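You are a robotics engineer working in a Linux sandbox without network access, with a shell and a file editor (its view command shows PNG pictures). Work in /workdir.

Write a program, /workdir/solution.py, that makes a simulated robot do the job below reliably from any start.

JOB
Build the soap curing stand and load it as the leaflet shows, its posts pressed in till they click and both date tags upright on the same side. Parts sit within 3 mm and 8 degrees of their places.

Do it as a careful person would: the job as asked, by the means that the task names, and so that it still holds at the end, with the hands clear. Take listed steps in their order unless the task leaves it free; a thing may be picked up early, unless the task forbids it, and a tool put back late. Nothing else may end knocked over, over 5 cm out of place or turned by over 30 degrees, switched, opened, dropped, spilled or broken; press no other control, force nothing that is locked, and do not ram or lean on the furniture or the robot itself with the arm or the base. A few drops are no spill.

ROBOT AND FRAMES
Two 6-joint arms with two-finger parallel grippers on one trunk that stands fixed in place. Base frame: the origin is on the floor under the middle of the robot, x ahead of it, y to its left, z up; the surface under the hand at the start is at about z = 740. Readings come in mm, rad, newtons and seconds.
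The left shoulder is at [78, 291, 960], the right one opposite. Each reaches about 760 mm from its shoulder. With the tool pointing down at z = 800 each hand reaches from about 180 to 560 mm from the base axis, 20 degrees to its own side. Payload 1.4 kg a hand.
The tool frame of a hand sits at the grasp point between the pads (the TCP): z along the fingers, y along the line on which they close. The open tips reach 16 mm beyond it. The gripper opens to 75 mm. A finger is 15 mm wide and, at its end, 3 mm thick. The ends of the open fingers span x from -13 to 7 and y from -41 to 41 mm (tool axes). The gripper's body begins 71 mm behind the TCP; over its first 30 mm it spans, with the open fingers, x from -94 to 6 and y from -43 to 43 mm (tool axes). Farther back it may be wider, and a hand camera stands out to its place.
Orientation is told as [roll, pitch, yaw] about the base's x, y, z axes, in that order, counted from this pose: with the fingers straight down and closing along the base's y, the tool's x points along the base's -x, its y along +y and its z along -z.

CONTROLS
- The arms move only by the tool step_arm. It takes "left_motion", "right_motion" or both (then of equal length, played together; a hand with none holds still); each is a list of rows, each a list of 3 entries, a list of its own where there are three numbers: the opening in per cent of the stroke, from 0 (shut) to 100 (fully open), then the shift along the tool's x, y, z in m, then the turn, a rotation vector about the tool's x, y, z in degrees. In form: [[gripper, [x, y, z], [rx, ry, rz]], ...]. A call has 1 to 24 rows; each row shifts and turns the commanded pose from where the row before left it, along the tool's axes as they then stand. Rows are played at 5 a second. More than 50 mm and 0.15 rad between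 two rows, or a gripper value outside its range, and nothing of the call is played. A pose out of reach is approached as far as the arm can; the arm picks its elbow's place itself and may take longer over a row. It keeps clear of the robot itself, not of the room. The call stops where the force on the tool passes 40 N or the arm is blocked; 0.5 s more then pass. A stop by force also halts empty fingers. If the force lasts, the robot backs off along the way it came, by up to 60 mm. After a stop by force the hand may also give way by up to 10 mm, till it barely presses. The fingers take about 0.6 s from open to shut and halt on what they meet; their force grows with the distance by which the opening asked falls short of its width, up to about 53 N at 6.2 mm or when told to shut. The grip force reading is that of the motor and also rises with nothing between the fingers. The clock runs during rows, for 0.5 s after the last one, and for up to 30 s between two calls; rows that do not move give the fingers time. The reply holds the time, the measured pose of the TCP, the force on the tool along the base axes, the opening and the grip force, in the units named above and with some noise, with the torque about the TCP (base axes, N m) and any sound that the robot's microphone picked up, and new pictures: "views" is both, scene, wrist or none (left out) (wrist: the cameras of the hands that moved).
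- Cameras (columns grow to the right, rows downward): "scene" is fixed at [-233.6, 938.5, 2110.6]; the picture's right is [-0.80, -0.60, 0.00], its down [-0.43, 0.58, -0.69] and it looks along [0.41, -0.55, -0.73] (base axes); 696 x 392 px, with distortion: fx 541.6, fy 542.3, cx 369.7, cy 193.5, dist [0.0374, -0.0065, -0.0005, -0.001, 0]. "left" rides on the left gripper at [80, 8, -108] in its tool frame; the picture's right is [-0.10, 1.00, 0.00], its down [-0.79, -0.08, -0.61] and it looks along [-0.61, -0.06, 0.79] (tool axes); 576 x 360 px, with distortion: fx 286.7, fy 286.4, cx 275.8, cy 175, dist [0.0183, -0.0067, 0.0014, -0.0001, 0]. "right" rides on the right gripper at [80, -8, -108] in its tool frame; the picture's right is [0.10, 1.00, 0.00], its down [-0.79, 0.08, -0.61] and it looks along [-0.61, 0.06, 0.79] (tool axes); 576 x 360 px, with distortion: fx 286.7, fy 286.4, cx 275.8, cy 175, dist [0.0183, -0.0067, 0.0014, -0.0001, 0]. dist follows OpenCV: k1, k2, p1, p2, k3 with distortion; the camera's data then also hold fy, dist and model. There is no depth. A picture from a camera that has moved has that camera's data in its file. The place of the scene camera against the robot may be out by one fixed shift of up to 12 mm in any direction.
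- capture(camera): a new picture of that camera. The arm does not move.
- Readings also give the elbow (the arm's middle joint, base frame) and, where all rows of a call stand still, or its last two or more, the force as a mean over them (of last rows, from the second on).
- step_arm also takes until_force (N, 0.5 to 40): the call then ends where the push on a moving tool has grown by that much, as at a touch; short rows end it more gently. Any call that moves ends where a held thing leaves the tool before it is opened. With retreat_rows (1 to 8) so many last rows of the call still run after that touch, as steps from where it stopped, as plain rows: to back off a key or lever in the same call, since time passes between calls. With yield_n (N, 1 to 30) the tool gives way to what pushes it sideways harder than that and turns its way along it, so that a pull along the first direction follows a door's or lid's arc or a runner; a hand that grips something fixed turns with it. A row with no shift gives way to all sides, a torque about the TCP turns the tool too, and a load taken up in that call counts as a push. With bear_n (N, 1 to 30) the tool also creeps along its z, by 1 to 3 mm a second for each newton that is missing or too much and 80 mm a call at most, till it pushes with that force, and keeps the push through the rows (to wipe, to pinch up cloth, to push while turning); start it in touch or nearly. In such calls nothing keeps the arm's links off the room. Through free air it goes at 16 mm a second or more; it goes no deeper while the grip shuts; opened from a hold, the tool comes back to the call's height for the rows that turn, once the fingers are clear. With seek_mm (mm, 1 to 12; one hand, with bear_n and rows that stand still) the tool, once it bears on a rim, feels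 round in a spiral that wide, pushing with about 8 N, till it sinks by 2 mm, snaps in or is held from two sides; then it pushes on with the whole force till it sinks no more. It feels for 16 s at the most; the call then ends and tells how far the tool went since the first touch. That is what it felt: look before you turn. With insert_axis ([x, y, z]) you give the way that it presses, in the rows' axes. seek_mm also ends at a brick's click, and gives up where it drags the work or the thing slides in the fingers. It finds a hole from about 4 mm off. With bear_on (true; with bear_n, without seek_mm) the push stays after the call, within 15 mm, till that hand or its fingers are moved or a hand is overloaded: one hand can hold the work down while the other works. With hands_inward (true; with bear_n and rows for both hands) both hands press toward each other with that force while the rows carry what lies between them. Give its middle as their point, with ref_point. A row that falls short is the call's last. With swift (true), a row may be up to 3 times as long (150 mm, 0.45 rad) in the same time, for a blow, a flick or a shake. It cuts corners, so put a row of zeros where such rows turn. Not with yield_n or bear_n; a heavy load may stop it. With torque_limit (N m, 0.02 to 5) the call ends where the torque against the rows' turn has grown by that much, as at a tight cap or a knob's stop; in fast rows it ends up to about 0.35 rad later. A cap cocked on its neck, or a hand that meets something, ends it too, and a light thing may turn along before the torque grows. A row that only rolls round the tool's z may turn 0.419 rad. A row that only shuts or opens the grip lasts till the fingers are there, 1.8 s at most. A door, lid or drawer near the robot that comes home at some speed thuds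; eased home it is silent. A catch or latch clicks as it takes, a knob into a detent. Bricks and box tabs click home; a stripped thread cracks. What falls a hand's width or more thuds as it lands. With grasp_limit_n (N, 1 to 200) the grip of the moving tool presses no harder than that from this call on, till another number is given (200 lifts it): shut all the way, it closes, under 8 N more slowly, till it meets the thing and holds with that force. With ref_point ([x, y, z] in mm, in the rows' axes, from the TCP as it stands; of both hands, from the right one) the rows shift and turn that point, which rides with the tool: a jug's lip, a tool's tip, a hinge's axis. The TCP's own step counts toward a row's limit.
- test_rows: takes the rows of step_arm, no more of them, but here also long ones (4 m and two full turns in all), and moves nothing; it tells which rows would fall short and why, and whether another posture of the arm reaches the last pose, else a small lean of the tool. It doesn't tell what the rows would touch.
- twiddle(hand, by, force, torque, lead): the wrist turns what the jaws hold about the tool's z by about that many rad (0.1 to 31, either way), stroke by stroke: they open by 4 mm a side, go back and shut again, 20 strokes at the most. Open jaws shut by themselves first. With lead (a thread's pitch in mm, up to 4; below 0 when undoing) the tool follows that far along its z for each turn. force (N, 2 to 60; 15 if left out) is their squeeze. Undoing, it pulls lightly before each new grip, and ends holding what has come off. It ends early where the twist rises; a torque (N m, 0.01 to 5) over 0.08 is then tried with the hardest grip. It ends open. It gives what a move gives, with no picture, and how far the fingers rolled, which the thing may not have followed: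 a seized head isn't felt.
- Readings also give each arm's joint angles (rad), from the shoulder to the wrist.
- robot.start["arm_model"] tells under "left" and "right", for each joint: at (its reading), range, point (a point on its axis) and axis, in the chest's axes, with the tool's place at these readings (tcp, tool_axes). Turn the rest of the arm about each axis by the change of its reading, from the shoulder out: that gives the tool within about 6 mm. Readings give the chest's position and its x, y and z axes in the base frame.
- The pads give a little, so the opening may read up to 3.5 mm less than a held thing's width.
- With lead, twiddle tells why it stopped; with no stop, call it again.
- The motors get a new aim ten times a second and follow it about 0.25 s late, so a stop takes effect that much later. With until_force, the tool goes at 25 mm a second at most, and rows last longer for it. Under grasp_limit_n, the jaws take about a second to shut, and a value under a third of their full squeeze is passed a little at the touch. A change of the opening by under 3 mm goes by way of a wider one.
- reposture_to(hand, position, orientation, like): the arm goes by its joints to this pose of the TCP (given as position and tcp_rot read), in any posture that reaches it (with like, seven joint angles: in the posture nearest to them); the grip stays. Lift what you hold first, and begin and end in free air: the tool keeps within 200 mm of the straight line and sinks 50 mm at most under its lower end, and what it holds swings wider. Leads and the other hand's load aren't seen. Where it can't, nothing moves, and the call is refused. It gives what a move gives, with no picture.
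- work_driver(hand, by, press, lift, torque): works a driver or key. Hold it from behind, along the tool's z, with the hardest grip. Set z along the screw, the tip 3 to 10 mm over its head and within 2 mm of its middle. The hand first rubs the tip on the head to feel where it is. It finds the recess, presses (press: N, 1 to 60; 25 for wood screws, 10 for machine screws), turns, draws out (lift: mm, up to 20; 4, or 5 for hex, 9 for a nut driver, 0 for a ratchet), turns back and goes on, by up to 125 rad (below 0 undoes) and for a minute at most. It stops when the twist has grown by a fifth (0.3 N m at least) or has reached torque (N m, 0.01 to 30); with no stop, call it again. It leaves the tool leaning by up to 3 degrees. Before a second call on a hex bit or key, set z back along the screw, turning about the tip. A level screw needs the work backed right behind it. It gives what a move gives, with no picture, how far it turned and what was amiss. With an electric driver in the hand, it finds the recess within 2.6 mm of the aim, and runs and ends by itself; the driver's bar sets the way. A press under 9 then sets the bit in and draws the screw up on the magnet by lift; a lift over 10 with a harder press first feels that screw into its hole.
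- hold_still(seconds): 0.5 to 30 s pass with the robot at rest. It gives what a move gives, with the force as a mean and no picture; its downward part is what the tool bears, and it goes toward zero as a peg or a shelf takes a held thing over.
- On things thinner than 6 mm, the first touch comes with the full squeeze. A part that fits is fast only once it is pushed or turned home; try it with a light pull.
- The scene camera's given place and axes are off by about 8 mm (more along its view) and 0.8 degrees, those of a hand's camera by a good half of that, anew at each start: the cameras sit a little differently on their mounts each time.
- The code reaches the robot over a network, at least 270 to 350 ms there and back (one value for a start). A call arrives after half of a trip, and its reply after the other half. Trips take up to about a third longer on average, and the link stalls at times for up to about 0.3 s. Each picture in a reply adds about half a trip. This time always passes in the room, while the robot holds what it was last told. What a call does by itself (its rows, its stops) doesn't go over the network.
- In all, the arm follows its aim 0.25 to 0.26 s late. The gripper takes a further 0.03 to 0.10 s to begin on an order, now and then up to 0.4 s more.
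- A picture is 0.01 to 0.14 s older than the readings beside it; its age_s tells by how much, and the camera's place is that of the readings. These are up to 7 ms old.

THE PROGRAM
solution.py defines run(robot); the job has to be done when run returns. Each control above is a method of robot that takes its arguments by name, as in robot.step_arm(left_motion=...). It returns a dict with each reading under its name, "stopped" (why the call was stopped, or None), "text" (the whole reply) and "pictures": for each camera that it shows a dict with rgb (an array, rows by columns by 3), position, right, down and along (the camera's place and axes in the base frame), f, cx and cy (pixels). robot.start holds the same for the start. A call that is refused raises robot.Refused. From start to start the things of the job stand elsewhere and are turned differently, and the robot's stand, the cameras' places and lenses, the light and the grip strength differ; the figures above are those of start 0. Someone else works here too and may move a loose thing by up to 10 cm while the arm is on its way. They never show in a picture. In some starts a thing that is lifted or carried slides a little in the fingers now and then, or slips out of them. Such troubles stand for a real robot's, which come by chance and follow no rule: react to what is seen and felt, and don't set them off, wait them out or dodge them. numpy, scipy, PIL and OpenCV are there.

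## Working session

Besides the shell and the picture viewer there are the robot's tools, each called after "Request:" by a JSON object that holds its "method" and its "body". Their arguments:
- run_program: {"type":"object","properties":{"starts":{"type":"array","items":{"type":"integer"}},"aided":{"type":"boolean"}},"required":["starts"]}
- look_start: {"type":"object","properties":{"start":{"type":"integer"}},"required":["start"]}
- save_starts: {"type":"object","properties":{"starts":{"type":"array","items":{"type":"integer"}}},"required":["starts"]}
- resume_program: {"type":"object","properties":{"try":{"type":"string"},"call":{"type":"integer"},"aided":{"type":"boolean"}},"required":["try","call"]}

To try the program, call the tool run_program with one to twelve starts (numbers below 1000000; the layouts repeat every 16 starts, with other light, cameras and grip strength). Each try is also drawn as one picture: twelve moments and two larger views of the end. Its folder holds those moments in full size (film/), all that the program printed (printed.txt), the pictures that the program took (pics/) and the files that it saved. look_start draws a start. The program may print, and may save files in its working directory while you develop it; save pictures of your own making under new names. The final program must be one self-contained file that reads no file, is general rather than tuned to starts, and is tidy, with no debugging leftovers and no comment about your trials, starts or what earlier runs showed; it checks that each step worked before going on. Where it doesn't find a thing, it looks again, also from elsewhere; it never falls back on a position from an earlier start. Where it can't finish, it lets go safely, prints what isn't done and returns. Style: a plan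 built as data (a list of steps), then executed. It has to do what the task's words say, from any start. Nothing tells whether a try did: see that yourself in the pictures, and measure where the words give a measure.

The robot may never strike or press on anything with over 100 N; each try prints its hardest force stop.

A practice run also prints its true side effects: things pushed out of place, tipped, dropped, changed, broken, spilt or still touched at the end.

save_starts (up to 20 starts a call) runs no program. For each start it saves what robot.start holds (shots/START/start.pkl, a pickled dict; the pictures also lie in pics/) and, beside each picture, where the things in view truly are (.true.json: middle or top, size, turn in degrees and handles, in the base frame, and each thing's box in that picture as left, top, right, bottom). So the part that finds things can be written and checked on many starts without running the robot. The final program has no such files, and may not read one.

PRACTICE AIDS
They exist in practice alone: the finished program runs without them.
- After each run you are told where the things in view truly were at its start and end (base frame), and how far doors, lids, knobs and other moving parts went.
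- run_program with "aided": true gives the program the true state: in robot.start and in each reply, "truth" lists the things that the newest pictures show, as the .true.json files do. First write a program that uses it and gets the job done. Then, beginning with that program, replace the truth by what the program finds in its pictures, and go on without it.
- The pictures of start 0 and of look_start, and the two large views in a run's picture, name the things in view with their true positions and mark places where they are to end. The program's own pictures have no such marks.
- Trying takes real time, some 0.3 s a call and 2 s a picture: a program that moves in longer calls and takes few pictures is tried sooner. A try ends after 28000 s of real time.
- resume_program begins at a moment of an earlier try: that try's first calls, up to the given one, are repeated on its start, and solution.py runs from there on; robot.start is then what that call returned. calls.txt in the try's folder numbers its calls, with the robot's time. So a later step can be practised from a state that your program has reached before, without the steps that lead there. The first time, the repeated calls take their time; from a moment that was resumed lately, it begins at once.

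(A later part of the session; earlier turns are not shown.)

```bash
cd /workdir && cat src/40_trays.py src/45_search.py src/50_room.py
```

```text
# ----------------------------------------------------- the trays, and calibration by them

def floor_plan(corner, size, cell, height):
    """A level grid of points; rows run along x and columns along y."""
    xs, ys = (corner[k] + cell * np.arange(int(size[k] / cell)) for k in (0, 1))
    return np.stack(np.meshgrid(xs, ys, [height], indexing="ij"), -1)[:, :, 0]


def patch(half, yaw, cell, size):
    """A turned rectangle as a filter kernel for such a grid."""
    points = floor_plan((-size * cell, -size * cell), [(2 * size + 1.5) * cell] * 2, cell, 0)
    local = abs(points @ turn(Z, yaw)[:3, :2])
    return np.clip((np.array(half[:2]) - local) / cell + 0.5, 0, 1).prod(-1).astype(np.float32)


def spot_trays(picture):
    """Finds base and deck as long wooden patches and fits them. The darker one is the base."""
    cell = 5.0
    grid = floor_plan((200, -650), (560, 1100), cell, MAT_Z + 20)
    pixels = picture.project(grid)
    rgb, seen = picture.colours(pixels) + 10, picture.sees(grid, pixels).astype(np.float32)
    warmth = np.log(rgb[..., 0] / rgb[..., 2])
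    wooden = np.tanh((warmth - np.percentile(warmth[seen > 0], 20) - 0.35) * 6).astype(np.float32) * seen
    yaws, scores = np.arange(-24, 25, 4), []
    for yaw in yaws:
        inner, outer = patch((46, 172), yaw, cell, 44), patch((76, 210), yaw, cell, 44)
        ring = outer - patch((60, 190), yaw, cell, 44)
        scores.append(cv2.filter2D(wooden, -1, inner / inner.sum() - ring / ring.sum(), borderType=0))
    best, best_yaw, found = np.max(scores, 0), np.argmax(scores, 0), []
    for _ in range(4):
        cell_at = np.unravel_index(best.argmax(), best.shape)
        guess = level(np.r_[grid[cell_at][:2], MAT_Z], yaws[best_yaw[cell_at]])
        inside = np.all(abs(carry(inverse(guess), grid)[..., :2]) < (45, 170), -1) & (seen > 0)
        best[np.all(abs(carry(inverse(guess), grid)[..., :2]) < (80, 200), -1)] = -9
        for kind, colour in (("base", "brown"), ("deck", "wood")):
            thing = Thing(kind, colour, guess)
            fit = max((fit_edges([picture], thing, guess @ shift((x, y, 0)), spread(30, 5), (12, 9, 6, 4, 3, 2))
                       for x in (-7, 7) for y in (-24, -8, 8, 24)), key=lambda fit: fit.support)
            thing.pose = fit.pose
            if share(fit) > 0.55 and fit.support > 120 and inside.any():
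                found.append((thing, fit.support, np.median(rgb[inside][:, 1])))
    pairs = [(base, deck) for base, deck in itertools.permutations(found, 2)
             if (base[0].kind, deck[0].kind) == ("base", "deck") and base[2] < 0.8 * deck[2]]
    if not pairs:
        return None
    base, deck = max(pairs, key=lambda pair: pair[0][1] + pair[1][1])
    return base[0], deck[0]


def sight_trays(picture, trays):
    """Fits the trays in a picture whose camera may point several degrees off."""
    logs = np.log(picture.rgb.astype(np.float32) + 10)
    maps = []
    for channel in (logs[..., 0] - logs[..., 2], logs[..., 0]):
        right, down = (cv2.Sobel(channel, -1, k, 1 - k) / 4 for k in (1, 0))
        for cos, sin, _ in spokes(12).tolist():
            fall = (-(right * cos + down * sin) - abs(right * sin - down * cos) - 0.02).clip(0, 0.12)
            maps.append(cv2.GaussianBlur(cv2.dilate(fall, np.ones((5, 5))), (0, 0), 1.5)[::2, ::2])
    maps = np.pad(np.array(maps), ((0, 0), (60, 60), (60, 60)))
    samples = [visible_edges(picture, tray, tray.pose) for tray in trays]
    points, normals, kinds = (np.concatenate(part)[::3] for part in zip(*samples))
    camera, steps, tried = picture.pose, np.arange(-4, 5, 1), []
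    for right, down, roll in itertools.product(range(-48, 49, 16), range(-48, 49, 16), range(-6, 7, 2)):
        picture.pose = camera @ twist(np.r_[0, 0, 0, np.array([down, right]) / picture.focal, np.radians(roll)])
        across = normals @ picture.pose[:3, :3]
        layer = (np.round(np.arctan2(across[:, 1], across[:, 0]) * 6 / np.pi) % 12 + 12 * kinds).astype(int)
        at = (picture.project(points) / 2).round().clip(-50, picture.size // 2 + 50).astype(int) + 60
        votes = maps[layer[:, None, None], at[:, 1, None, None] + steps[:, None], at[:, 0, None, None] + steps].sum(0)
        row, column = np.unravel_index(votes.argmax(), votes.shape)
        rest = np.array([steps[row], -steps[column]]) * 2 / picture.focal
        tried.append((votes.max(), picture.pose @ twist(np.r_[0, 0, 0, rest, 0])))
    picture.pose = camera
    starts = [camera @ inverse(pose) for _, pose in sorted(tried, key=lambda trial: -trial[0])[:4]]
    return [max((fit_edges([picture], tray, start @ tray.pose, spread(15, 2), (10, 7, 5, 3, 2, 2))
                 for start in starts), key=lambda fit: fit.support) for tray in trays]


FINGERTIP = np.array([7.5, 0.0, 12.7])


def find_fingertip(pictures):
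    """Where the camera sees the shut fingers' tip: their outline is in all its pictures."""
    edges = 0
    for picture in pictures:
        logs = np.log(picture.rgb.astype(np.float32) + 10)
        edges += np.minimum(np.hypot(norm(cv2.Sobel(logs, -1, 1, 0)), norm(cv2.Sobel(logs, -1, 0, 1))), 3)
    flank = [(0, side * (2.2 + 0.152 * back), -back) for back in range(2, 23) for side in (-1, 1)]
    outline = FINGERTIP + np.array(flank + [(0, y, 0) for y in np.linspace(-1, 1, 9)])
    pixels = picture.project(carry(picture.tool, np.vstack([outline, outline * (1, 0, 1) - 3 * Z, FINGERTIP])))
    offset = np.zeros(2)
    for step, count, calm in ((1.0, 24, 1), (0.1, 15, 0)):
        tries = offset + step * np.array(list(itertools.product(range(-count, count + 1), repeat=2)))
        at = (pixels[None, :-1] + tries[:, None]).astype(np.float32)
        on, within = np.split(cv2.remap(edges, at[..., 0], at[..., 1], cv2.INTER_CUBIC), 2, axis=1)
        offset = tries[(on.sum(1) - calm * within.sum(1)).argmax()]
    return (pixels[-1] + offset - picture.centre) / picture.focal


Sighting = namedtuple("Sighting", "picture tray in_camera weight")
ERROR_SIGMA = np.r_[np.radians([0.3, 0.3, 0.3, 4, 4, 4]), 30, 30, 30, 5, 5, 5, np.radians([0.5] * 3)]


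def sighting(picture, tray, fit):
    """A tray's pose as one camera saw it, weighted in the tray's own axes."""
    axes = np.kron(np.eye(2), fit.pose[:3, :3])
    variance = inverse(axes.T @ fit.information @ axes + spread(50, 10)) + inverse(spread(0.6, 0.15))
    return Sighting(picture, tray, inverse(picture.pose) @ fit.pose, np.linalg.cholesky(inverse(variance)).T)


def calibrate(arms, trays, sightings):
    """Fits the arms' errors and the trays' places so that all sightings agree."""
    def apply(values):
        for k, arm in enumerate(arms):
            arm.error = values[15 * k:15 * k + 15]
        for tray, (x, y, yaw) in zip(trays, values[30:].reshape(-1, 3)):
            tray.pose = level((x, y, MAT_Z), yaw)

    def misfit(seen):
        arm = seen.picture.arm
        return seen.weight @ difference(seen.tray.pose, arm.true(seen.picture.joints) @ arm.eye @ seen.in_camera)

    def belief(arm):
        """The errors are small, and nearly cancel at the TCP in front of the shoulder."""
        ahead = hand_pose(arm.chain.shoulder + (340, 0, -60))
        astray = arm.true(arm.chain.solve(ahead)[0])[:3, 3] - ahead[:3, 3]
        tip = carry(inverse(arm.eye), FINGERTIP)
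        tip_astray = [] if arm.fingertip is None else (tip[:2] / tip[2] - arm.fingertip) / (0.002, 0.004)
        return np.r_[arm.error / ERROR_SIGMA, astray / (1.5, 3, 1.5), tip_astray]

    def residuals(values):
        apply(values)
        return np.concatenate([misfit(seen) for seen in sightings] + [belief(arm) for arm in arms])

    values = np.r_[arms[0].error, arms[1].error,
                   np.ravel([(*tray.position[:2], heading(tray.pose[:3, 0])) for tray in trays])]
    probes = np.diag(np.r_[ERROR_SIGMA, ERROR_SIGMA, np.ones(3 * len(trays))] * 1e-3)
    for k in range(6):
        now = residuals(values)
        if k % 3 == 0:
            slopes = np.array([residuals(values + probe) - now for probe in probes]).T
        weights = np.ones(len(now))
        sizes = norm(now[:6 * len(sightings)].reshape(-1, 6))
        weights[:6 * len(sightings)] = np.repeat(1 / (1 + (sizes / max(4, 2 * np.median(sizes))) ** 2), 6)
        values = values - probes @ np.linalg.solve(slopes.T * weights @ slopes, slopes.T * weights @ now)
    apply(values)
    return np.array([norm(misfit(seen)) for seen in sightings])


def face_slot(tray, pictures):
    """Turns the tray's frame round if the pictures show its slot on the other side."""
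    darkness = []
    for side in (1, -1):
        lines = np.array([[(side * (SLOT_X + x), y, TRAY_TOP[tray.kind]) for y in range(-16, 17, 4)]
                          for x in (-6, -1, 0, 1, 6)], float)
        ratios = []
        for picture in pictures:
            points = carry(tray.pose, lines)
            pixels = picture.project(points)
            if picture.sees(points, pixels).all():
                light = np.median(picture.colours(pixels)[..., 0], 1) + 5
                ratios.append(light[1:4].min() / light[[0, 4]].min())
        darkness.append(np.median(ratios) if ratios else 0.9)
    if darkness[1] < darkness[0]:
        tray.pose = tray.pose @ turn(Z, 180)
    return darkness


# ------------------------------------------------------------- the table and what is on it
# Lengths on the table count from the place that is meant for the base.

TABLE_X, TABLE_Y, MAT_X, MAT_Y = (-257, 282), 600, (-222, 62), 436
LEAFLET_FOOT, LEAFLET_LEAN, LEAFLET_HALF = 82, 30, np.array([2.0, 210.0, 150.0])
PLATFORM = (shift((35, 0, 860)), (120, 428, 30))


def best_shift(pictures, borders, direction, shifts):
    """The shift at which pictures get darker across borders, each given as points and a step."""
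    light = np.vstack([points - step for points, step in borders]) + shifts[:, None, None] * direction
    dark = np.vstack([points + step for points, step in borders]) + shifts[:, None, None] * direction
    total = np.zeros(len(shifts))
    for picture in pictures:
        pixels = picture.project(light), picture.project(dark)
        fall = np.log(picture.colours(pixels[0])[..., 2] + 6) - np.log(picture.colours(pixels[1])[..., 2] + 6)
        total += (fall.clip(-0.5, 0.5) * picture.sees(light, pixels[0]) * picture.sees(dark, pixels[1])).sum(1)
    return shifts[total.argmax()] * direction


class Table:
    """Where the table with its mat, the walls and the leaflet are."""

    def __init__(self, pictures, base):
        def line(start, end):
            return self.origin + np.linspace(start, end, 20)

        self.origin = np.r_[base.position[:2], TABLE_Z]
        shifts = np.arange(-160, 161, 2.0)
        self.origin += best_shift(pictures, [(line((x, -450, 0), (x, 450, 0)), 4 * np.sign(x) * X)
                                             for x in TABLE_X], X, shifts)
        self.origin += best_shift(pictures, [(line((-200, y, z), (50, y, z)), 4 * side * Y) for y, z, side in
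                                             ((-TABLE_Y, 0, -1), (-MAT_Y, 6, 1), (MAT_Y, 6, -1))], Y, shifts)
        board = shift(self.origin + LEAFLET_FOOT * X) @ turn(Y, LEAFLET_LEAN) @ shift(LEAFLET_HALF[2] * Z)
        sides = [(carry(board, np.linspace((0, side, 0), (0, side, 0.9), 20) * LEAFLET_HALF), 5 * side * Y)
                 for side in (-1, 1)]
        board = shift(best_shift(pictures, sides, Y, shifts)) @ board
        self.leaflet = (board @ shift(40 * X), LEAFLET_HALF + (40, 3, 3))
        self.holders = []
        self.fixtures = [self.block(TABLE_X, (-900, 2000), (-60, -5)), self.block(MAT_X, (-MAT_Y, MAT_Y), (-50, 1)),
                         self.leaflet,
                         self.block((TABLE_X[1], 600), (-900, 2000), (0, 900)),
                         self.block((-900, 600), (-900, -TABLE_Y), (0, 900)),
                         self.block(TABLE_X, (TABLE_Y + 30, 2000), (0, 80)),
                         PLATFORM]

    def block(self, *ranges):
        ranges = np.array(ranges, float)
        return shift(self.origin + ranges.mean(1)), np.diff(ranges)[:, 0] / 2

    def inside(self, points, xs, half_width):
        """How far points lie inside a rectangle on the table."""
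        x, y = np.moveaxis((points - self.origin)[..., :2], -1, 0)
        return np.minimum(np.minimum(x - xs[0], xs[1] - x), half_width - abs(y))

    def ground(self, points):
        return np.where(self.inside(points, MAT_X, MAT_Y) > 0, MAT_Z, TABLE_Z)


# The ways in which a thing can rest: its turn, the height of its middle and the yaws that differ.
STANCES = {"soap": [(np.eye(4), 25, 180), (turn(X, 90), 11, 180), (turn(Y, 90), 35, 180)],
           "tag": [(np.eye(4), 20, 180), (turn(Y, 90), 1.5, 90)],
           "post": [(np.eye(4), 56, 1), (turn(Y, 90), 9, 180)],
           "base": [(np.eye(4), 0, 180)], "deck": [(np.eye(4), 0, 180)]}
CELL, POST_PITCH = np.array([5.0, 5.0, 10.0]), 52.0


class Search:
    """Finds things by the colours that several pictures agree on in a grid of space."""

    def __init__(self, pictures, table, centre, radius, top=850):
        self.pictures, self.table = pictures, table
        low = np.maximum(centre[:2] - radius, table.origin[:2] + (TABLE_X[0], -TABLE_Y))
        high = np.minimum(centre[:2] + radius, table.origin[:2] + (TABLE_X[1], TABLE_Y - 20))
        self.grid = np.moveaxis(np.mgrid[low[0]:high[0]:CELL[0], low[1]:high[1]:CELL[1],
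                                         TABLE_Z + 6:top:CELL[2]], 0, -1).astype(np.float32)
        self.votes = np.zeros((len(COLOURS),) + self.grid.shape[:3], np.float32)
        for picture in pictures:
            labels = picture.labels(self.grid)
            weight = np.minimum(1, (380 / norm(self.grid - picture.pose[:3, 3])) ** 3)
            for number, votes in enumerate(self.votes):
                votes += weight * (labels == number)

    def occupancy(self, colour, others):
        """How surely each cell outside the known things is filled with a colour."""
        own, grey = self.votes[list(COLOURS).index(colour)], self.votes[GREY]
        if colour == "wood":
            own = own + 0.7 * self.votes[list(COLOURS).index("orange")]
        filled = own / (own + 2 * grey + 0.4 * (self.votes.sum(0) - own - grey) + 0.2)
        some = filled > 0.05
        known = Obstacles(others, [self.table.leaflet] + self.table.holders)
        filled[some] *= known.gaps(self.grid[some], far=6.0) > 4
        return filled

    def guesses(self, filled, boxes, stances):
        """For each stance and yaw of a shape: its pose, its height, and the best score and layer by place."""
        corners = np.array(list(itertools.product((-1, 0, 1), repeat=3)))
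        inner = [centre + corners * np.maximum(half - 5, 0) for centre, half in boxes]
        outer = np.vstack([(points + corners * 14)[abs(corners).sum(1) % 3 > 0] for points in inner])
        reach = norm(outer).max()
        pad = np.ceil(reach / CELL).astype(int)
        padded = np.pad(filled, np.c_[pad, pad])

        def mean(points):
            cells = np.unique((points / CELL).round().astype(int), axis=0) + pad
            return sum(padded[x:, y:, z:][tuple(slice(n) for n in filled.shape)] for x, y, z in cells) / len(cells)

        for stance, height, yaws in stances:
            lift = self.grid[..., 2] - self.table.ground(self.grid) - height
            unlikely = np.clip((abs(lift) - 5) / 40, 0, 0.25) + 9 * (lift < -6)
            for yaw in range(0, yaws, 5 if reach > 80 else 15):
                pose = turn(Z, yaw) @ stance
                around = carry(pose, outer)
                score = mean(carry(pose, np.vstack(inner))) - 0.7 * mean(around[around[:, 2] > -height]) - unlikely
                yield pose, height, score.max(2), score.argmax(2)

    def find_posts(self, others):
        """The four posts that stand in a row, and the bar that holds them."""
        places = POST_PITCH * np.array([-1.5, -0.5, 0.5, 1.5])[:, None] * Y
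        boxes = [(place, SHAPES["post"].boxes[0][1]) for place in places]
        pose, height, score, _ = max(self.guesses(self.occupancy("wood", others), boxes, [(np.eye(4), 56, 180)]),
                                     key=lambda guess: guess[2].max())
        middle = self.grid[np.unravel_index(score.argmax(), score.shape)][0].astype(float)
        pose = shift(np.r_[middle[:2], MAT_Z + height]) @ pose
        posts = [Thing("post", "wood", shift(place)) for place in carry(pose, places)]
        for post in posts + posts:
            post.pose = refit(self.pictures, post, spread((4, 4, 0.5), 0.3), (7, 5, 3, 2), others + posts).pose
        row = posts[-1].position - posts[0].position
        bar = level(np.mean([post.position for post in posts], 0) - (height - 7) * Z, heading(row))
        return (posts, (bar, np.array([112.0, 20.0, 7.0]))) if score.max() > 0.3 else ([], None)

    def find(self, kind, colour, count, others, stances=slice(None)):
        """Up to count things of a kind and colour that are not among the others."""
        guesses = self.guesses(self.occupancy(colour, others), SHAPES[kind].boxes[:1], STANCES[kind][stances])
        poses, heights, scores, layers = (np.array(part) for part in zip(*guesses))
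        floor, found = self.grid[:, :, 0], []
        for _ in range(count + 3):
            if scores.max() < 0.12 or sum(share(fit) > 0.6 for fit, _ in found) >= count:
                break
            distance = norm(floor - floor[np.unravel_index(scores.max(0).argmax(), floor.shape[:2])])
            local = np.where(distance < 25, scores, -9).reshape(len(poses), -1)
            fits = []
            for k in np.argsort(-local.max(1))[:8]:
                cell = np.unravel_index(local[k].argmax(), floor.shape[:2])
                position = self.grid[cell][layers[k][cell]].astype(float)
                resting = self.table.ground(position) + heights[k]
                position[2] = resting if position[2] < resting + 9 else position[2]
                thing = Thing(kind, colour, shift(position) @ poses[k])
                fits.append(refit(self.pictures, thing, spread((12, 12, 3), (5, 5, 20)), (9, 6, 4, 3, 2), others))
            for rank in range(2):
                thing.pose = max(fits, key=lambda fit: fit.support * share(fit)).pose
                fits.append(refit(self.pictures, thing, spread((12, 12, 3), (5, 5, 20)), (6, 4, 3, 2), others))
            fit = max(fits, key=lambda fit: fit.support * share(fit))
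            thing.pose = fit.pose
            scores[:, distance < 18] = -9
            if share(fit) > 0.3 and all(norm(thing.position - other.position) > 20 for _, other in found):
                found.append((fit, thing))
                scores[:, thing.covers(floor, 12)] = -9
        return sorted(found, key=lambda entry: -share(entry[0]))[:count]


def refit(pictures, thing, prior, reaches, others):
    """Fits a thing from its last known pose, in the pictures that show it best."""
    def worth(picture):
        points = carry(thing.pose, thing.shape.edges[::7, :3])
        return picture.sees(points, picture.project(points)).mean() / norm(thing.position - picture.pose[:3, 3])

    near = [other for other in others if other is not thing and
            (other.kind in TRAY_TOP or norm(other.position - thing.position) < 160)]
    return fit_edges(sorted(pictures, key=worth)[-6:], thing, thing.pose, prior, reaches, near)
# ------------------------------------------------------------------------- keeping clear

def hand_balls(opening):
    """The hand as balls (x, y, z, radius) in the tool frame."""
    body = [(x, y, z, 13) for x in np.linspace(-83, -4, 5) for y in (-33, -11, 11, 33) for z in (-76, -96)]
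    motor = [(-44, 0, -122, 42), (-44, 0, -160, 42)]
    camera = [(87, 0, -117, 22)] + [(x, 0, -112, 10) for x in (18, 36, 54)]
    fingers = finger_points(opening)
    return np.vstack([np.c_[fingers, np.zeros(len(fingers))], body, motor, camera])


def surface_points(thing, spacing=14):
    """Points over the boxes of a thing, in its own frame."""
    points = []
    for centre, half in thing.shape.boxes:
        grid = np.array(list(itertools.product(*(np.linspace(-1, 1, 2 + int(2 * h / spacing)) for h in half))))
        points.append(centre + half * grid[abs(grid).max(1) == 1])
    return np.vstack(points)


class Obstacles:
    """Boxes to keep clear of, above the table."""

    def __init__(self, things, fixtures=()):
        self.things = things
        boxes = [(thing.pose @ shift(centre), half) for thing in things for centre, half in thing.shape.boxes]
        poses, halves = zip(*(boxes + list(fixtures)))
        self.poses, self.halves = np.array(poses), np.array(halves, float)
        self.extent = (abs(self.poses[:, :3, :3]) @ self.halves[..., None])[..., 0]

    def gaps(self, points, radii=0.0, far=40.0):
        """How far each ball stays from the nearest box, up to far."""
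        gaps = np.full(points.shape[:-1], far)
        radii = np.broadcast_to(radii, gaps.shape)
        cloud, centres = points.reshape(-1, 3), self.poses[:, :3, 3]
        away = np.maximum(cloud.min(0, initial=1e9) - centres, centres - cloud.max(0, initial=-1e9)) - self.extent
        some = away.max(1) < far + radii.max(initial=0)
        for pose, half, extent in zip(self.poses[some], self.halves[some], self.extent[some]):
            near = (abs(points - pose[:3, 3]) - extent).max(-1) < far + radii
            if near.any():
                beyond = abs((points[near] - pose[:3, 3]) @ pose[:3, :3]) - half
                gap = norm(np.maximum(beyond, 0)) + np.minimum(beyond.max(1), 0) - radii[near]
                gaps[near] = np.minimum(gaps[near], gap)
        return gaps

    def clearance(self, arm, joints, balls, far=12.0):
        """The smallest gap of the hand and forearm for each row of joint readings."""
        tools = arm.true(joints)
        points = balls[:, :3] @ np.swapaxes(tools[:, :3, :3], 1, 2) + tools[:, None, :3, 3]
        links = arm.chain.links(joints + arm.error[:6]) + arm.error[6:9]
        forearm = links[:, 1:2] + (links[:, :1] - links[:, 1:2]) * np.array([[0], [0.25], [0.5]])
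        radii = np.r_[balls[:, 3], 45, 45, 45]
        return self.gaps(np.concatenate([points, forearm], 1), radii, far).min(1)


def raised(arm, joints, height, pull):
    """Joints that take the tool up to a height and nearer to the shoulder, as far as they can."""
    pose = arm.chain.forward(joints)
    inward = unit((arm.chain.shoulder - pose[:3, 3]) * (1, 1, 0))
    joints = arm.chain.solve(shift(max(0, height - pose[2, 3]) * Z + pull * inward) @ pose)[0]
    joints = joints + max(0, FOREARM_BEND + 0.45 - joints[2]) * np.array([0, -0.5, 1, -0.5, 0, 0])
    return np.clip(joints, JOINT_LOW + 0.07, JOINT_HIGH - 0.07)


def eased(arm, corners, pace):
    """Joint readings along the corners, in rows that start and end gently, and the way gone."""
    fine = np.vstack([np.linspace(a, b, 30) for a, b in zip(corners, corners[1:])])
    poses = arm.chain.forward(fine)
    turned = np.linalg.norm(np.diff(poses[:, :3, :3], axis=0), axis=(1, 2)) * 215
    gone = np.r_[0, np.cumsum(np.maximum(norm(np.diff(poses[:, :3, 3], axis=0)), turned))]
    marks = [0.0]
    while marks[-1] < gone[-1] or len(marks) == 1:
        marks.append(min(gone[-1], marks[-1] + min(pace, 12 + marks[-1], 6 + 0.5 * (gone[-1] - marks[-1]))))
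    return np.stack([np.interp(marks, gone, column) for column in fine.T], 1), np.array(marks)


def route(arm, goal, obstacles, margin=22):
    """The lowest way to the goal joints that keeps the hand and its load clear of things."""
    balls = hand_balls(max(arm.width, arm.opening))
    if arm.load:
        points = carry(arm.hold, surface_points(arm.load))
        balls = np.vstack([balls, np.c_[points, np.zeros(len(points))]])
    best = None
    for height, pull in ((0, 0), (880, 0), (920, 0), (960, 0), (960, 70), (1010, 0), (1010, 70), (1070, 100)):
        vias = [raised(arm, end, height, pull) for end in (arm.joints, goal)] if height else []
        way, gone = eased(arm, [arm.joints] + vias + [goal], 32 if arm.load else 40)
        gaps = obstacles.clearance(arm, np.vstack([way, (way[1:] + way[:-1]) / 2]), balls, margin + 2.0)
        gone = np.r_[gone, (gone[1:] + gone[:-1]) / 2]
        wanted = np.minimum(gaps[0] + 0.15 * gone, gaps[len(way) - 1] + 0.15 * (gone.max() - gone)) - 2
        lack = (np.minimum(wanted, margin) - gaps).max()
        if best is None or lack < best[0]:
            best = lack, way[1:], gaps.min() - min(gaps[0], gaps[len(way) - 1], 4)
        if lack <= 0:
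            break
    if best[2] < -3:
        raise Trouble("no free way")
    return best[1]
```

```bash
cd /workdir && cat src/60_planner.py src/70_scene.py
```

```text
# -------------------------------------------------------------------------------- grasps

Grasp = namedtuple("Grasp", "pose width cost")
Move = namedtuple("Move", "cost thing arm grasp askew target seat")
BACK_OFF, RETREAT, LIFT = 58.0, 36.0, 26.0
REGRASP_COST, SWITCH_COST, ASKEW_COST = 3.5, 0.4, 0.09
# How far below its origin the foot of a thing is.
FOOT = {"soap": 25, "tag": 20, "post": 53, "deck": 0}


def fan(closing, angles, width, cost, point, back):
    """Grasps that close along one axis of a thing and come at a point from several angles."""
    for angle in angles:
        approach = carry(turn(closing, angle), X if closing[2] else -Z)
        pose = shift(point - approach * (back(approach) if callable(back) else back))
        pose[:3, :3] = np.c_[np.cross(closing, approach), closing, approach]
        yield Grasp(pose, width, cost)


def soap_skin(approach):
    return max(15, np.min(SOAP_HALF / (abs(approach) + 1e-6)) - 5)


def post_grasps(height):
    """Grasps of a post at a height above its middle. Those that keep its foot in view cost less."""
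    for grasp in fan(Y, np.arange(-52.5, 53, 7.5), 18, 0, height * Z, 2):
        x, _, z = carry(inverse(grasp.pose), -FOOT["post"] * Z)
        yield grasp._replace(cost=max(0, 18 - np.degrees(np.arctan2(80 - x, 108 + z))) / 8)


GRASPS = {"soap": [grasp for closing, cost in ((X, 0.7), (Y, 0), (Z, 0.2)) for back, more in ((13, 0), (soap_skin, 0.3))
                   for grasp in fan(closing, np.arange(0, 180, 7.5), 2 * SOAP_HALF @ closing, cost + more, 0 * Z, back)],
          "tag": [*fan(Y, np.arange(-52.5, 53, 3.75), 40, 0, 12 * Z, 6)],
          "post": [*post_grasps(28), *post_grasps(12), *fan(Y, np.arange(-135, 136, 7.5), 18, 1.2, 20 * Z, 11)],
          "deck": [*fan(Y, np.arange(-52.5, 53, 7.5), 10, 0, 44 * Z, 5), *fan(X, np.arange(-30, 31, 7.5), 50, 0.4, 44 * Z, 5)]}
GRASPS["deck"] += [Grasp(turn(Z, 180) @ pose, *rest) for pose, *rest in GRASPS["deck"]]
SYMMETRIES = {"soap": [np.eye(4)] + [turn(axis, 180) for axis in (X, Y, Z)], "tag": [np.eye(4), turn(Z, 180)],
              "post": [turn(Z, yaw) for yaw in range(0, 360, 10)], "deck": [np.eye(4)]}
HAND_CORNERS = np.array([(7.5, 0, 16, 0), (-7, 0, 16, 0), (-94, 0, -71, 8), (87, 0, -117, 23)])


def opening_for(width, askew=0):
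    """An opening that just lets the fingers pass a thing, which may stand askew to them."""
    return min(STROKE, width + 10 + 1.3 * abs(askew))


def release_for(width):
    """An opening that just frees a thing."""
    return min(STROKE, width + (4 if abs(width - 2 * TAG_HALF[1]) < 2 else 8))


def backed(tools, distance):
    """Tool poses moved back and up from grasps."""
    tools = tools.copy()
    tools[..., :3, 3] += distance * unit(Z - tools[..., :3, 2])
    return tools


def swung(pose, yaw):
    """A pose turned about the vertical through its origin."""
    return moved(pose, np.r_[0, 0, 0, 0, 0, np.radians(yaw)])


def approach_poses(tools, back=BACK_OFF):
    """Tool poses of grasps, and on the ways to them and up from them."""
    return np.stack([tools, backed(tools, back / 2), backed(tools, back), shift(LIFT * Z) @ tools])


class Choices:
    """What it costs each arm to take or leave a thing with each grasp, at several resting poses.

    Reach is worked out for all of them at once, the room round the hand only by check.
    """

    def __init__(self, arms, table, kind, poses, grasps):
        self.arms, self.kind, self.poses = arms, kind, np.array(poses)
        self.grasps = grasps
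        self.copies = np.array(SYMMETRIES[kind])[:, None] @ np.array([grasp.pose for grasp in self.grasps])
        self.costs = np.full((len(poses), len(arms)) + self.copies.shape[:2], np.inf, np.float32)
        self.checked = set()
        upward = np.einsum("pi,sgij->psgj", self.poses[:, 2, :3], self.copies[:, :, :3, :3])
        row, copy, grasp = np.nonzero((upward[..., 2] < -0.48) & (abs(upward[..., 1]) < 0.5))
        tools = self.poses[row] @ self.copies[copy, grasp]
        corners = HAND_CORNERS[:, :3] @ np.swapaxes(tools[:, :3, :3], 1, 2) + tools[:, None, :3, 3]
        above = (corners[..., 2] - HAND_CORNERS[:, 3] - table.ground(corners)).min(1)
        lean = np.degrees(np.arctan2(-tools[:, 2, 0], -tools[:, 2, 2]))
        cost = np.array([each.cost for each in self.grasps])[grasp] + abs(lean - 18) / 90 + abs(tools[:, 2, 1]) + (abs(lean) > 56)
        for number, arm in enumerate(arms):
            room = arm.solve(tools)[1]
            self.costs[row, number, copy, grasp] = np.where((room > 0) & (above > 2),
                                                            cost + (1 - room / 30).clip(0) ** 2, np.inf)

    def check(self, row, obstacles, real=None, askew=0, leaving=False):
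        """Strikes out the grasps at one pose for which there is no room. real is the thing as it stands."""
        self.checked.add(row)
        itself = Obstacles([real or Thing(self.kind, "", self.poses[row])])
        widths = np.array([grasp.width for grasp in self.grasps])
        self.costs[row, ..., widths > (30 if askew else STROKE)] = np.inf
        for (arm, costs), width in itertools.product(zip(self.arms, self.costs[row]), set(widths)):
            some = np.isfinite(costs) & (widths == width)
            if some.any():
                joints, room = arm.solve(approach_poses(self.poses[row] @ self.copies[some],
                                                        RETREAT if leaving else BACK_OFF))
                balls = hand_balls(release_for(width) if leaving else opening_for(width, askew))
                gap = obstacles.clearance(arm, joints.reshape(-1, 6), balls).reshape(room.shape).min(0)
                own = itself.clearance(arm, joints[:3].reshape(-1, 6), balls).reshape(3, -1).min(0)
                costs[some] += np.where((room.min(0) > -3) & (gap > (-4 if leaving and self.kind == "tag" else 2)) & (own > 1.5),
                                        (1.5 - gap / 6).clip(0), np.inf)

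    def shun(self, failures):
        """Makes grasps dearer that are like those which have failed, given as arms and tool poses."""
        for arm, tool in failures:
            rows = np.nonzero(norm(self.poses[:, :3, 3] - tool[:3, 3]) < 60)[0]
            likeness = np.einsum("pij,sgjk,ik->psg", self.poses[rows, :3, :3], self.copies[..., :3, :3], tool[:3, :3])
            if arm in self.arms:
                self.costs[rows, self.arms.index(arm)] += 0.8 * np.exp(12 * (likeness - 3))

    def best(self):
        """Rows of poses by columns of arm and grasp, whichever way round the thing is taken."""
        return self.costs.min(2).reshape(len(self.poses), -1)

    def choice(self, row, column):
        """The arm, the grasp, and the symmetry by which it fits the pose."""
        number, grasp = divmod(column, len(self.grasps))
        return self.arms[number], self.grasps[grasp], SYMMETRIES[self.kind][self.costs[row, number, :, grasp].argmin()]


class Planner:
    """Finds how to take one thing to a goal, if need be by setting it down on the way."""

    def __init__(self, arms, table, thing, others):
        self.table, self.thing = table, thing
        self.obstacles = Obstacles(others, table.fixtures + table.holders)
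        self.holder = next((arm for arm in arms if arm.load is thing), None)
        self.askew = np.array([0, -10, 10, -20, 20, -30, 30, -40, 40] if thing.kind == "soap" and not self.holder else [0])
        if self.holder:
            self.arms, self.grasps = [self.holder], [Grasp(inverse(self.holder.hold), self.holder.span, 0)]
            self.source = self.choices([thing.pose])
            self.source.costs[:], self.source.costs[0, 0, 0, 0], self.source.checked = np.inf, 0, {0}
        else:
            self.arms, self.grasps = arms, GRASPS[thing.kind]
            self.source = self.choices([swung(thing.pose, yaw) for yaw in self.askew])
            self.source.check(0, self.obstacles)

    def choices(self, poses):
        choices = Choices(self.arms, self.table, self.thing.kind, poses, self.grasps)
        choices.shun(self.thing.failures)
        return choices

    def resting_poses(self, any_stance=False):
        """Poses in which the thing could be set down, on the freest spots of table and mat."""
        table, thing = self.table, self.thing
        if thing.kind == "deck":
            spots = [thing.position] + [table.origin + (x, y, 0) for x in (-150, -138) for y in (-25, 0, 25)]
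            return [level(np.r_[spot[:2], MAT_Z], yaw) for spot in spots for yaw in (0, 180)]
        grid = floor_plan(table.origin[:2] + (TABLE_X[0], -TABLE_Y), (540, 1200), 15, MAT_Z + 14).reshape(-1, 3)
        raised_things = Obstacles(self.obstacles.things, table.holders + table.fixtures[2:])
        free = np.minimum(raised_things.gaps(grid, far=110.0), table.inside(grid, TABLE_X, TABLE_Y) + 10)
        distance = np.min([norm((grid - arm.chain.shoulder)[:, :2]) for arm in self.arms], 0)
        free[(abs(table.inside(grid, MAT_X, MAT_Y)) < 42) | (distance > 620) | (free < 40) | (grid[:, 0] < 270)] = 0
        free[table.inside(grid, TABLE_X, TABLE_Y) < 70] = 0
        poses = []
        while free.max() > 0 and len(poses) < 1300:
            spot = grid[free.argmax()]
            free[norm(grid - spot) < 50] = 0
            for stance, height, yaws in STANCES[thing.kind][thing.kind != "soap" and not any_stance:]:
                poses += [level(np.r_[spot[:2], table.ground(spot) + height], yaw) @ stance
                          for yaw in range(0, 180 if thing.kind == "soap" else 360, 15)]
        return poses

    def check_stop(self, stops, row):
        """Strikes out a resting pose, or grasps at it, if other things are too near."""
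        points = carry(stops.poses[row], surface_points(self.thing))
        points[:, 2] = np.maximum(points[:, 2], MAT_Z + 8)
        if self.obstacles.gaps(points).min() < 9:
            stops.costs[row] = np.inf
        stops.check(row, self.obstacles)

    def move_aside(self, places=(), any_stance=False):
        """The cheapest move that sets the thing down well away from some places, or None."""
        poses = [pose for pose in self.resting_poses(any_stance)
                 if all(norm(pose[:3, 3] - place) > 190 for place in places)]
        if not poses:
            return None
        stops = self.choices(poses)
        extra = norm(stops.poses[:, :3, 3] - self.thing.position) / 400 + (abs(stops.poses[:, 2, 2]) < 0.5)
        while True:
            totals = stops.best() + self.source.best()[0] + extra[:, None]
            row, column = np.unravel_index(totals.argmin(), totals.shape)
            if not np.isfinite(totals.min()):
                return None
            if row in stops.checked:
                return self.joined(0, stops, row, column, totals.min())
            self.check_stop(stops, row)

    def joined(self, first, stops, row, column, cost):
        arm, grasp, taken = self.source.choice(first, column)
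        target = stops.poses[row] @ stops.choice(row, column)[2] @ inverse(taken)
        return Move(cost, self.thing, arm, grasp._replace(pose=taken @ grasp.pose), self.askew[first], target, None)

    def is_taken(self, goal):
        """Whether a loose thing lies where this one is to go."""
        loose = [other for other in self.obstacles.things if not other.seat and other.kind != "base"]
        return bool(loose) and Obstacles(loose).gaps(carry(goal, surface_points(self.thing))).min() < 1

    def move_to(self, seat, goal, active, direct):
        """The first move of the cheapest way to a seat whose pose is the goal, or None."""
        if self.is_taken(goal):
            return None
        stops = self.choices([goal] + ([] if direct else self.resting_poses()))
        stops.check(0, self.obstacles, leaving=True)
        tall = (stops.poses[:, 2, 3] > MAT_Z + 27) * (self.thing.kind == "soap") * 0.7
        switch = np.repeat([SWITCH_COST * (arm is not active) for arm in self.arms], len(stops.grasps))
        costs = stops.best()
        while True:
            rest = np.r_[0, np.full(len(costs) - 1, np.inf)]
            for _ in range(0 if direct else 3):
                by_grasp = (costs + rest[:, None]).min(0)
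                rest[1:] = (REGRASP_COST + tall + (costs + by_grasp).min(1))[1:]
            by_grasp = (costs + rest[:, None]).min(0)
            totals = self.source.best() + by_grasp + switch + ASKEW_COST * abs(self.askew)[:, None]
            first, column = np.unravel_index(totals.argmin(), totals.shape)
            if not np.isfinite(totals.min()):
                return None
            if first not in self.source.checked:
                self.source.check(first, self.obstacles, self.thing, self.askew[first])
                continue
            rows = [(costs[:, column] + rest).argmin()]
            while rows[-1] and len(rows) < 5:
                rows.append((costs[:, (costs[rows[-1]] + by_grasp).argmin()] + rest).argmin())
            if stops.checked.issuperset(rows):
                move = self.joined(first, stops, rows[0], column, totals.min())
                return move._replace(seat=None if rows[0] else seat)
            for row in set(rows) - stops.checked:
                self.check_stop(stops, row)
                costs[row] = stops.costs[row].min(1).ravel()


# ----------------------------------------------------------------- knowing where things are

Seat = namedtuple("Seat", "kind colour tray offset")
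STOCK = {("soap", "honey"): 3, ("soap", "rose"): 3, ("soap", "clay"): 3, ("soap", "charcoal"): 3,
         ("tag", "blue"): 1, ("tag", "orange"): 1, ("post", "wood"): 4}
# Hand poses for the survey: x and y from the base (y to the arm's own side), z, yaw, lean and roll.
SURVEY = ((-200, 120, 990, -10, 0, 0), (-120, 230, 930, -75, 10, 0), (-190, 40, 920, -15, 35, 10),
          (-110, -60, 950, 65, 0, 0), (-150, 150, 925, -20, -15, -12), (-230, 100, 940, -40, 25, -15),
          (-200, 400, 1000, 0, 0, 0), (-60, 250, 1000, 45, 0, 0), (-60, 430, 980, -45, 5, 0),
          (-170, 200, 1000, 70, 0, 0))
IN_VIEW = np.array([-23.0, 0.0, 174.0])


def best_fit(pictures, thing, starts, prior, reaches, others):
    """The best of the fits from several starting poses; the first one wins a near tie."""
    fits = [fit_edges(pictures, thing, start, prior, reaches, others) for start in starts]
    return max(fits, key=lambda fit: fit.support * share(fit) * (1.15 if fit is fits[0] else 1))


class Scene:
    """Both arms and all that is known about the table."""

    def __init__(self, robot, seats):
        self.arms = [Arm(robot, "right", -1), Arm(robot, "left", 1)]
        self.seats, self.active = seats, self.arms[1]
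        self.table, self.trays, self.things, self.lost = None, {}, [], []

    def others(self, thing):
        return [other for other in self.things if other is not thing]

    def holder(self, thing):
        return next((arm for arm in self.arms if arm.load is thing), None)

    def obstacles(self, but=None):
        if self.table is None:
            return Obstacles([], [(shift((500, 0, TABLE_Z)), (800, 1200, 6)), PLATFORM])
        return Obstacles(self.others(but), self.table.fixtures + self.table.holders)

    def seat_pose(self, seat):
        return self.trays[seat.tray].pose @ shift(seat.offset)

    def travel(self, arm, joints):
        """Takes a hand to joint readings over a free way, once the other hand is parked."""
        if arm is not self.active:
            self.park(self.active)
            self.active = arm
        if arm.play(route(arm, joints, self.obstacles(arm.load))):
            raise Trouble("the arm was stopped on its way")

    def go(self, arm, pose):
        joints, room = arm.solve(pose)
        if room < -9:
            raise Trouble("a place is out of reach")
        self.travel(arm, joints)

    def park(self, arm):
        self.travel(arm, arm.chain.solve(hand_pose((250, arm.side * 470, 1010), arm.side * 35, 12))[0])

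    def first_sight(self):
        """Looks from above till base and deck are seen."""
        for side, x, y in ((0, 300, -150), (0, 260, -50), (0, 350, -240), (1, 300, 0), (0, 380, -120), (1, 260, 80)):
            arm = self.arms[side]
            arm.opening = 0
            self.go(arm, hand_pose((x, y, 1010)))
            picture = arm.look()
            trays = spot_trays(picture)
            if trays:
                return picture, trays
        raise Trouble("base and deck were not found")

    def survey(self):
        """Looks over the table with both hands, calibrates the arms and finds all parts."""
        self.active.opening = 0
        picture, trays = self.first_sight()
        pictures = [picture]
        sightings = [sighting(picture, tray, fit) for tray, fit in zip(trays, sight_trays(picture, trays))]
        calibrate(self.arms, trays, sightings)
        for arm in self.arms:
            for x, y, z, yaw, lean, roll in SURVEY:
                wish, home = np.r_[trays[0].position[:2] + (x, arm.side * y), z], (330, arm.side * 200, 940)
                poses = [hand_pose(at, arm.side * yaw, lean, arm.side * roll) for at in np.linspace(wish, home, 11)]
                for pose in [pose for pose in poses if arm.solve(pose)[1] > 3][:1]:
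                    self.go(arm, pose)
                    pictures.append(arm.look())
                    sightings += [sighting(pictures[-1], tray, fit)
                                  for tray, fit in zip(trays, sight_trays(pictures[-1], trays))
                                  if share(fit) > 0.6 and fit.support > 90]
                    calibrate(self.arms, trays, sightings)
            arm.fingertip = find_fingertip([picture for picture in pictures if picture.arm is arm])
            calibrate(self.arms, trays, sightings)
        for picture in pictures:
            picture.update()
        for tray in trays:
            face_slot(tray, pictures)
        self.table, self.things = Table(pictures, trays[0]), list(trays)
        self.trays = {tray.kind: tray for tray in trays}
        search = Search(pictures, self.table, self.table.origin, 700)
        posts, bar = search.find_posts(self.things)
        self.things += posts
        self.table.holders += [bar] if posts else []
        self.lost = [Thing(kind, colour, shift(self.table.origin)) for (kind, colour), count in STOCK.items()
                     for _ in range(count - len(posts) * (kind == "post"))]
        self.pick_out(search, slice(1))
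        for thing in self.things[2:]:
            thing.pose = refit(pictures, thing, spread((5, 5, 3), (5, 5, 8)), (4, 3, 2, 2), self.things).pose
            if thing.kind == "tag":
                stand = level(np.r_[thing.position[:2], MAT_Z + 8], heading(thing.pose[:3, 0]))
                self.table.holders.append((stand, np.array([13.0, 19.0, 8.0])))

    def pick_out(self, search, tag_stances=slice(None)):
        """Takes those of the lost things into stock that a search shows."""
        for tray in [thing for thing in self.lost if thing.kind in TRAY_TOP]:
            others = [thing for thing in self.things if not thing.seat]
            for fit, found in search.find(tray.kind, tray.colour, 1, others):
                pose = min((found.pose @ turn(Z, yaw) for yaw in (0, 180)), key=lambda pose: apart(pose, tray.pose)[1])
                self.move_tray(tray, pose @ inverse(tray.pose))
                tray.seat = self.seat_of(tray)
                self.lost.remove(tray)
                self.things.append(tray)
        for kind, colour in STOCK:
            wanted = [thing for thing in self.lost if (thing.kind, thing.colour) == (kind, colour)]
            if wanted:
                stances = tag_stances if kind == "tag" else slice(None)
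                for (fit, found), thing in zip(search.find(kind, colour, len(wanted), self.things, stances), wanted):
                    thing.pose = found.pose
                    thing.seat = self.seat_of(thing)
                    self.lost.remove(thing)
                    self.things.append(thing)

    def seat_of(self, thing):
        """The seat that a thing sits in, if any. A post only counts once it has been pressed."""
        for seat in self.seats:
            if (seat.kind, seat.colour) == (thing.kind, thing.colour) and thing.kind != "post":
                if self.sits(thing, seat) and all(other.seat != seat for other in self.others(thing)):
                    return seat
        return None

    def sits(self, thing, seat):
        goal = self.seat_pose(seat)
        angle = min(apart(goal @ turned, thing.pose)[1] for turned in SYMMETRIES[thing.kind])
        return norm(thing.position - goal[:3, 3]) < 5.5 and angle < 9

    def mislay(self, thing):
        """Notes that a thing isn't where it was thought to be."""
        thing.seat = None
        self.things.remove(thing)
        self.lost.append(thing)

    def look_at(self, place, count, rise=0):
        """Pictures of a place, from viewpoints as far apart as can be reached."""
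        pictures, obstacles, balls, views = [], self.obstacles(), hand_balls(STROKE), []
        for arm in self.arms:
            facing = heading(place - arm.chain.shoulder)
            tools = np.array([hand_pose(place, facing + yaw, lean) @ shift(-IN_VIEW * stretch - rise * Z)
                              for yaw in range(-90, 91, 15) for lean in (-10, 5, 20, 35) for stretch in (1, 1.4)])
            joints, room = arm.solve(tools)
            good = (room > 8) & (tools[:, 2, 3] > 885) & (obstacles.clearance(arm, joints, balls, 30.0) > 25)
            views += [(arm, tool, unit((tool @ arm.eye)[:3, 3] - place)) for tool in tools[good]]

        def worth(view):
            arm, tool, direction = view
            novelty = min([norm(direction - unit(picture.pose[:3, 3] - place)) for picture in pictures] + [0.6])
            return novelty - 0.25 * (arm is not self.active) - norm(tool[:3, 3] - place) / 900 + 0.3 * direction[2]

        for _ in range(count if views else 0):
            arm, tool, _ = max(views, key=worth)
            arm.opening = 0
            self.go(arm, tool)
            pictures.append(arm.look())
        return pictures

    def take_stock(self, pictures):
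        """Refits the things that the pictures show well, and notes those that have gone."""
        for thing in [thing for thing in self.things if thing.kind not in TRAY_TOP and not self.holder(thing)]:
            if thing.seat and any(tray in self.lost for tray in self.trays.values()):
                continue
            near = [picture for picture in pictures if norm(picture.pose[:3, 3] - thing.position) < 430]
            fit = refit(near, thing, spread(3, 2), (5, 4, 3, 2), self.things)
            if fit.samples > 60 and share(fit) < 0.25:
                self.mislay(thing)
            elif fit.samples > 60 and not thing.seat:
                thing.pose = fit.pose

    def find_lost(self):
        """Looks for lost things where they were last, then all over the table."""
        for thing in list(self.lost):
            if thing in self.lost:
                place = np.r_[thing.position[:2], MAT_Z + 20]
                pictures = self.look_at(place, 3, 20)
                self.take_stock(pictures)
                self.pick_out(Search(pictures, self.table, place, 170, self.highest()))
        places = [self.table.origin + (x, y, 20) for y in (-440, -220, 0, 220, 440) for x in (-130, 90)]
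        while self.lost and places:
            places.sort(key=lambda place: -norm(place - self.lost[0].position))
            place = places.pop()
            pictures = self.look_at(place, 3, 40)
            self.take_stock(pictures)
            self.pick_out(Search(pictures, self.table, place, 200, self.highest()))
        if self.lost:
            raise Trouble("not found: " + ", ".join(thing.name for thing in self.lost))

    def highest(self):
        return self.trays["deck"].position[2] + 90

    def confirm(self, picture, thing):
        """Finds a resting thing in a close picture. Raises Trouble if it isn't about where it was."""
        steps = [(0, 0)] + [(x, y) for x in (-12, 0, 12) for y in (-12, 0, 12) if x or y]
        starts = [shift((x, y, 0)) @ thing.pose for x, y in steps]
        near = [other for other in self.others(thing) if norm(other.position - thing.position) < 260]
        fit = best_fit([picture], thing, starts, spread((8, 8, 2), (1.5, 1.5, 6)), (10, 7, 5, 3, 2, 2), near)
        if share(fit) < 0.36:
            self.mislay(thing)
            raise Trouble(f"the {thing.name} is not where it was")
        thing.pose = fit.pose
        return fit

    def sight_tray(self, picture, tray, start):
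        """The tray's pose as this picture has it, or None if it shows too little of it."""
        others, prior, reaches = self.others(tray), spread((3, 3, 2.5), 0.6), (8, 6, 4, 3, 2, 2)
        fit = fit_edges([picture], tray, start, prior, reaches, others)
        if share(fit) < 0.5 and fit.samples > 60:
            starts = [shift((x, y, 0)) @ start for x in (0, -10, 10) for y in (0, -10, 10)]
            fit = best_fit([picture], tray, starts, spread((6, 6, 2.5), (0.6, 0.6, 3)), (12, 10) + reaches, others)
            if share(fit) < 0.4:
                self.mislay(tray)
                raise Trouble(f"the {tray.name} is not where it was")
        if share(fit) < 0.4 or fit.samples < 25:
            return None
        seen = level(np.r_[fit.pose[:2, 3], tray.position[2]], heading(fit.pose[:3, 0]))
        distance, angle = apart(tray.pose, seen)
        if fit.support > 60 and (distance > 4.5 or angle > 1.3):
            self.move_tray(self.trays[tray.seat.tray] if tray.seat else tray, seen @ inverse(tray.pose))
        return fit.pose

    def move_tray(self, tray, step):
        """Notes that a tray has moved, with all that sits in it."""
        tray.pose = step @ tray.pose
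        for thing in self.things + self.lost:
            if thing.seat and thing.seat.tray == tray.kind:
                self.move_tray(thing, step)
```

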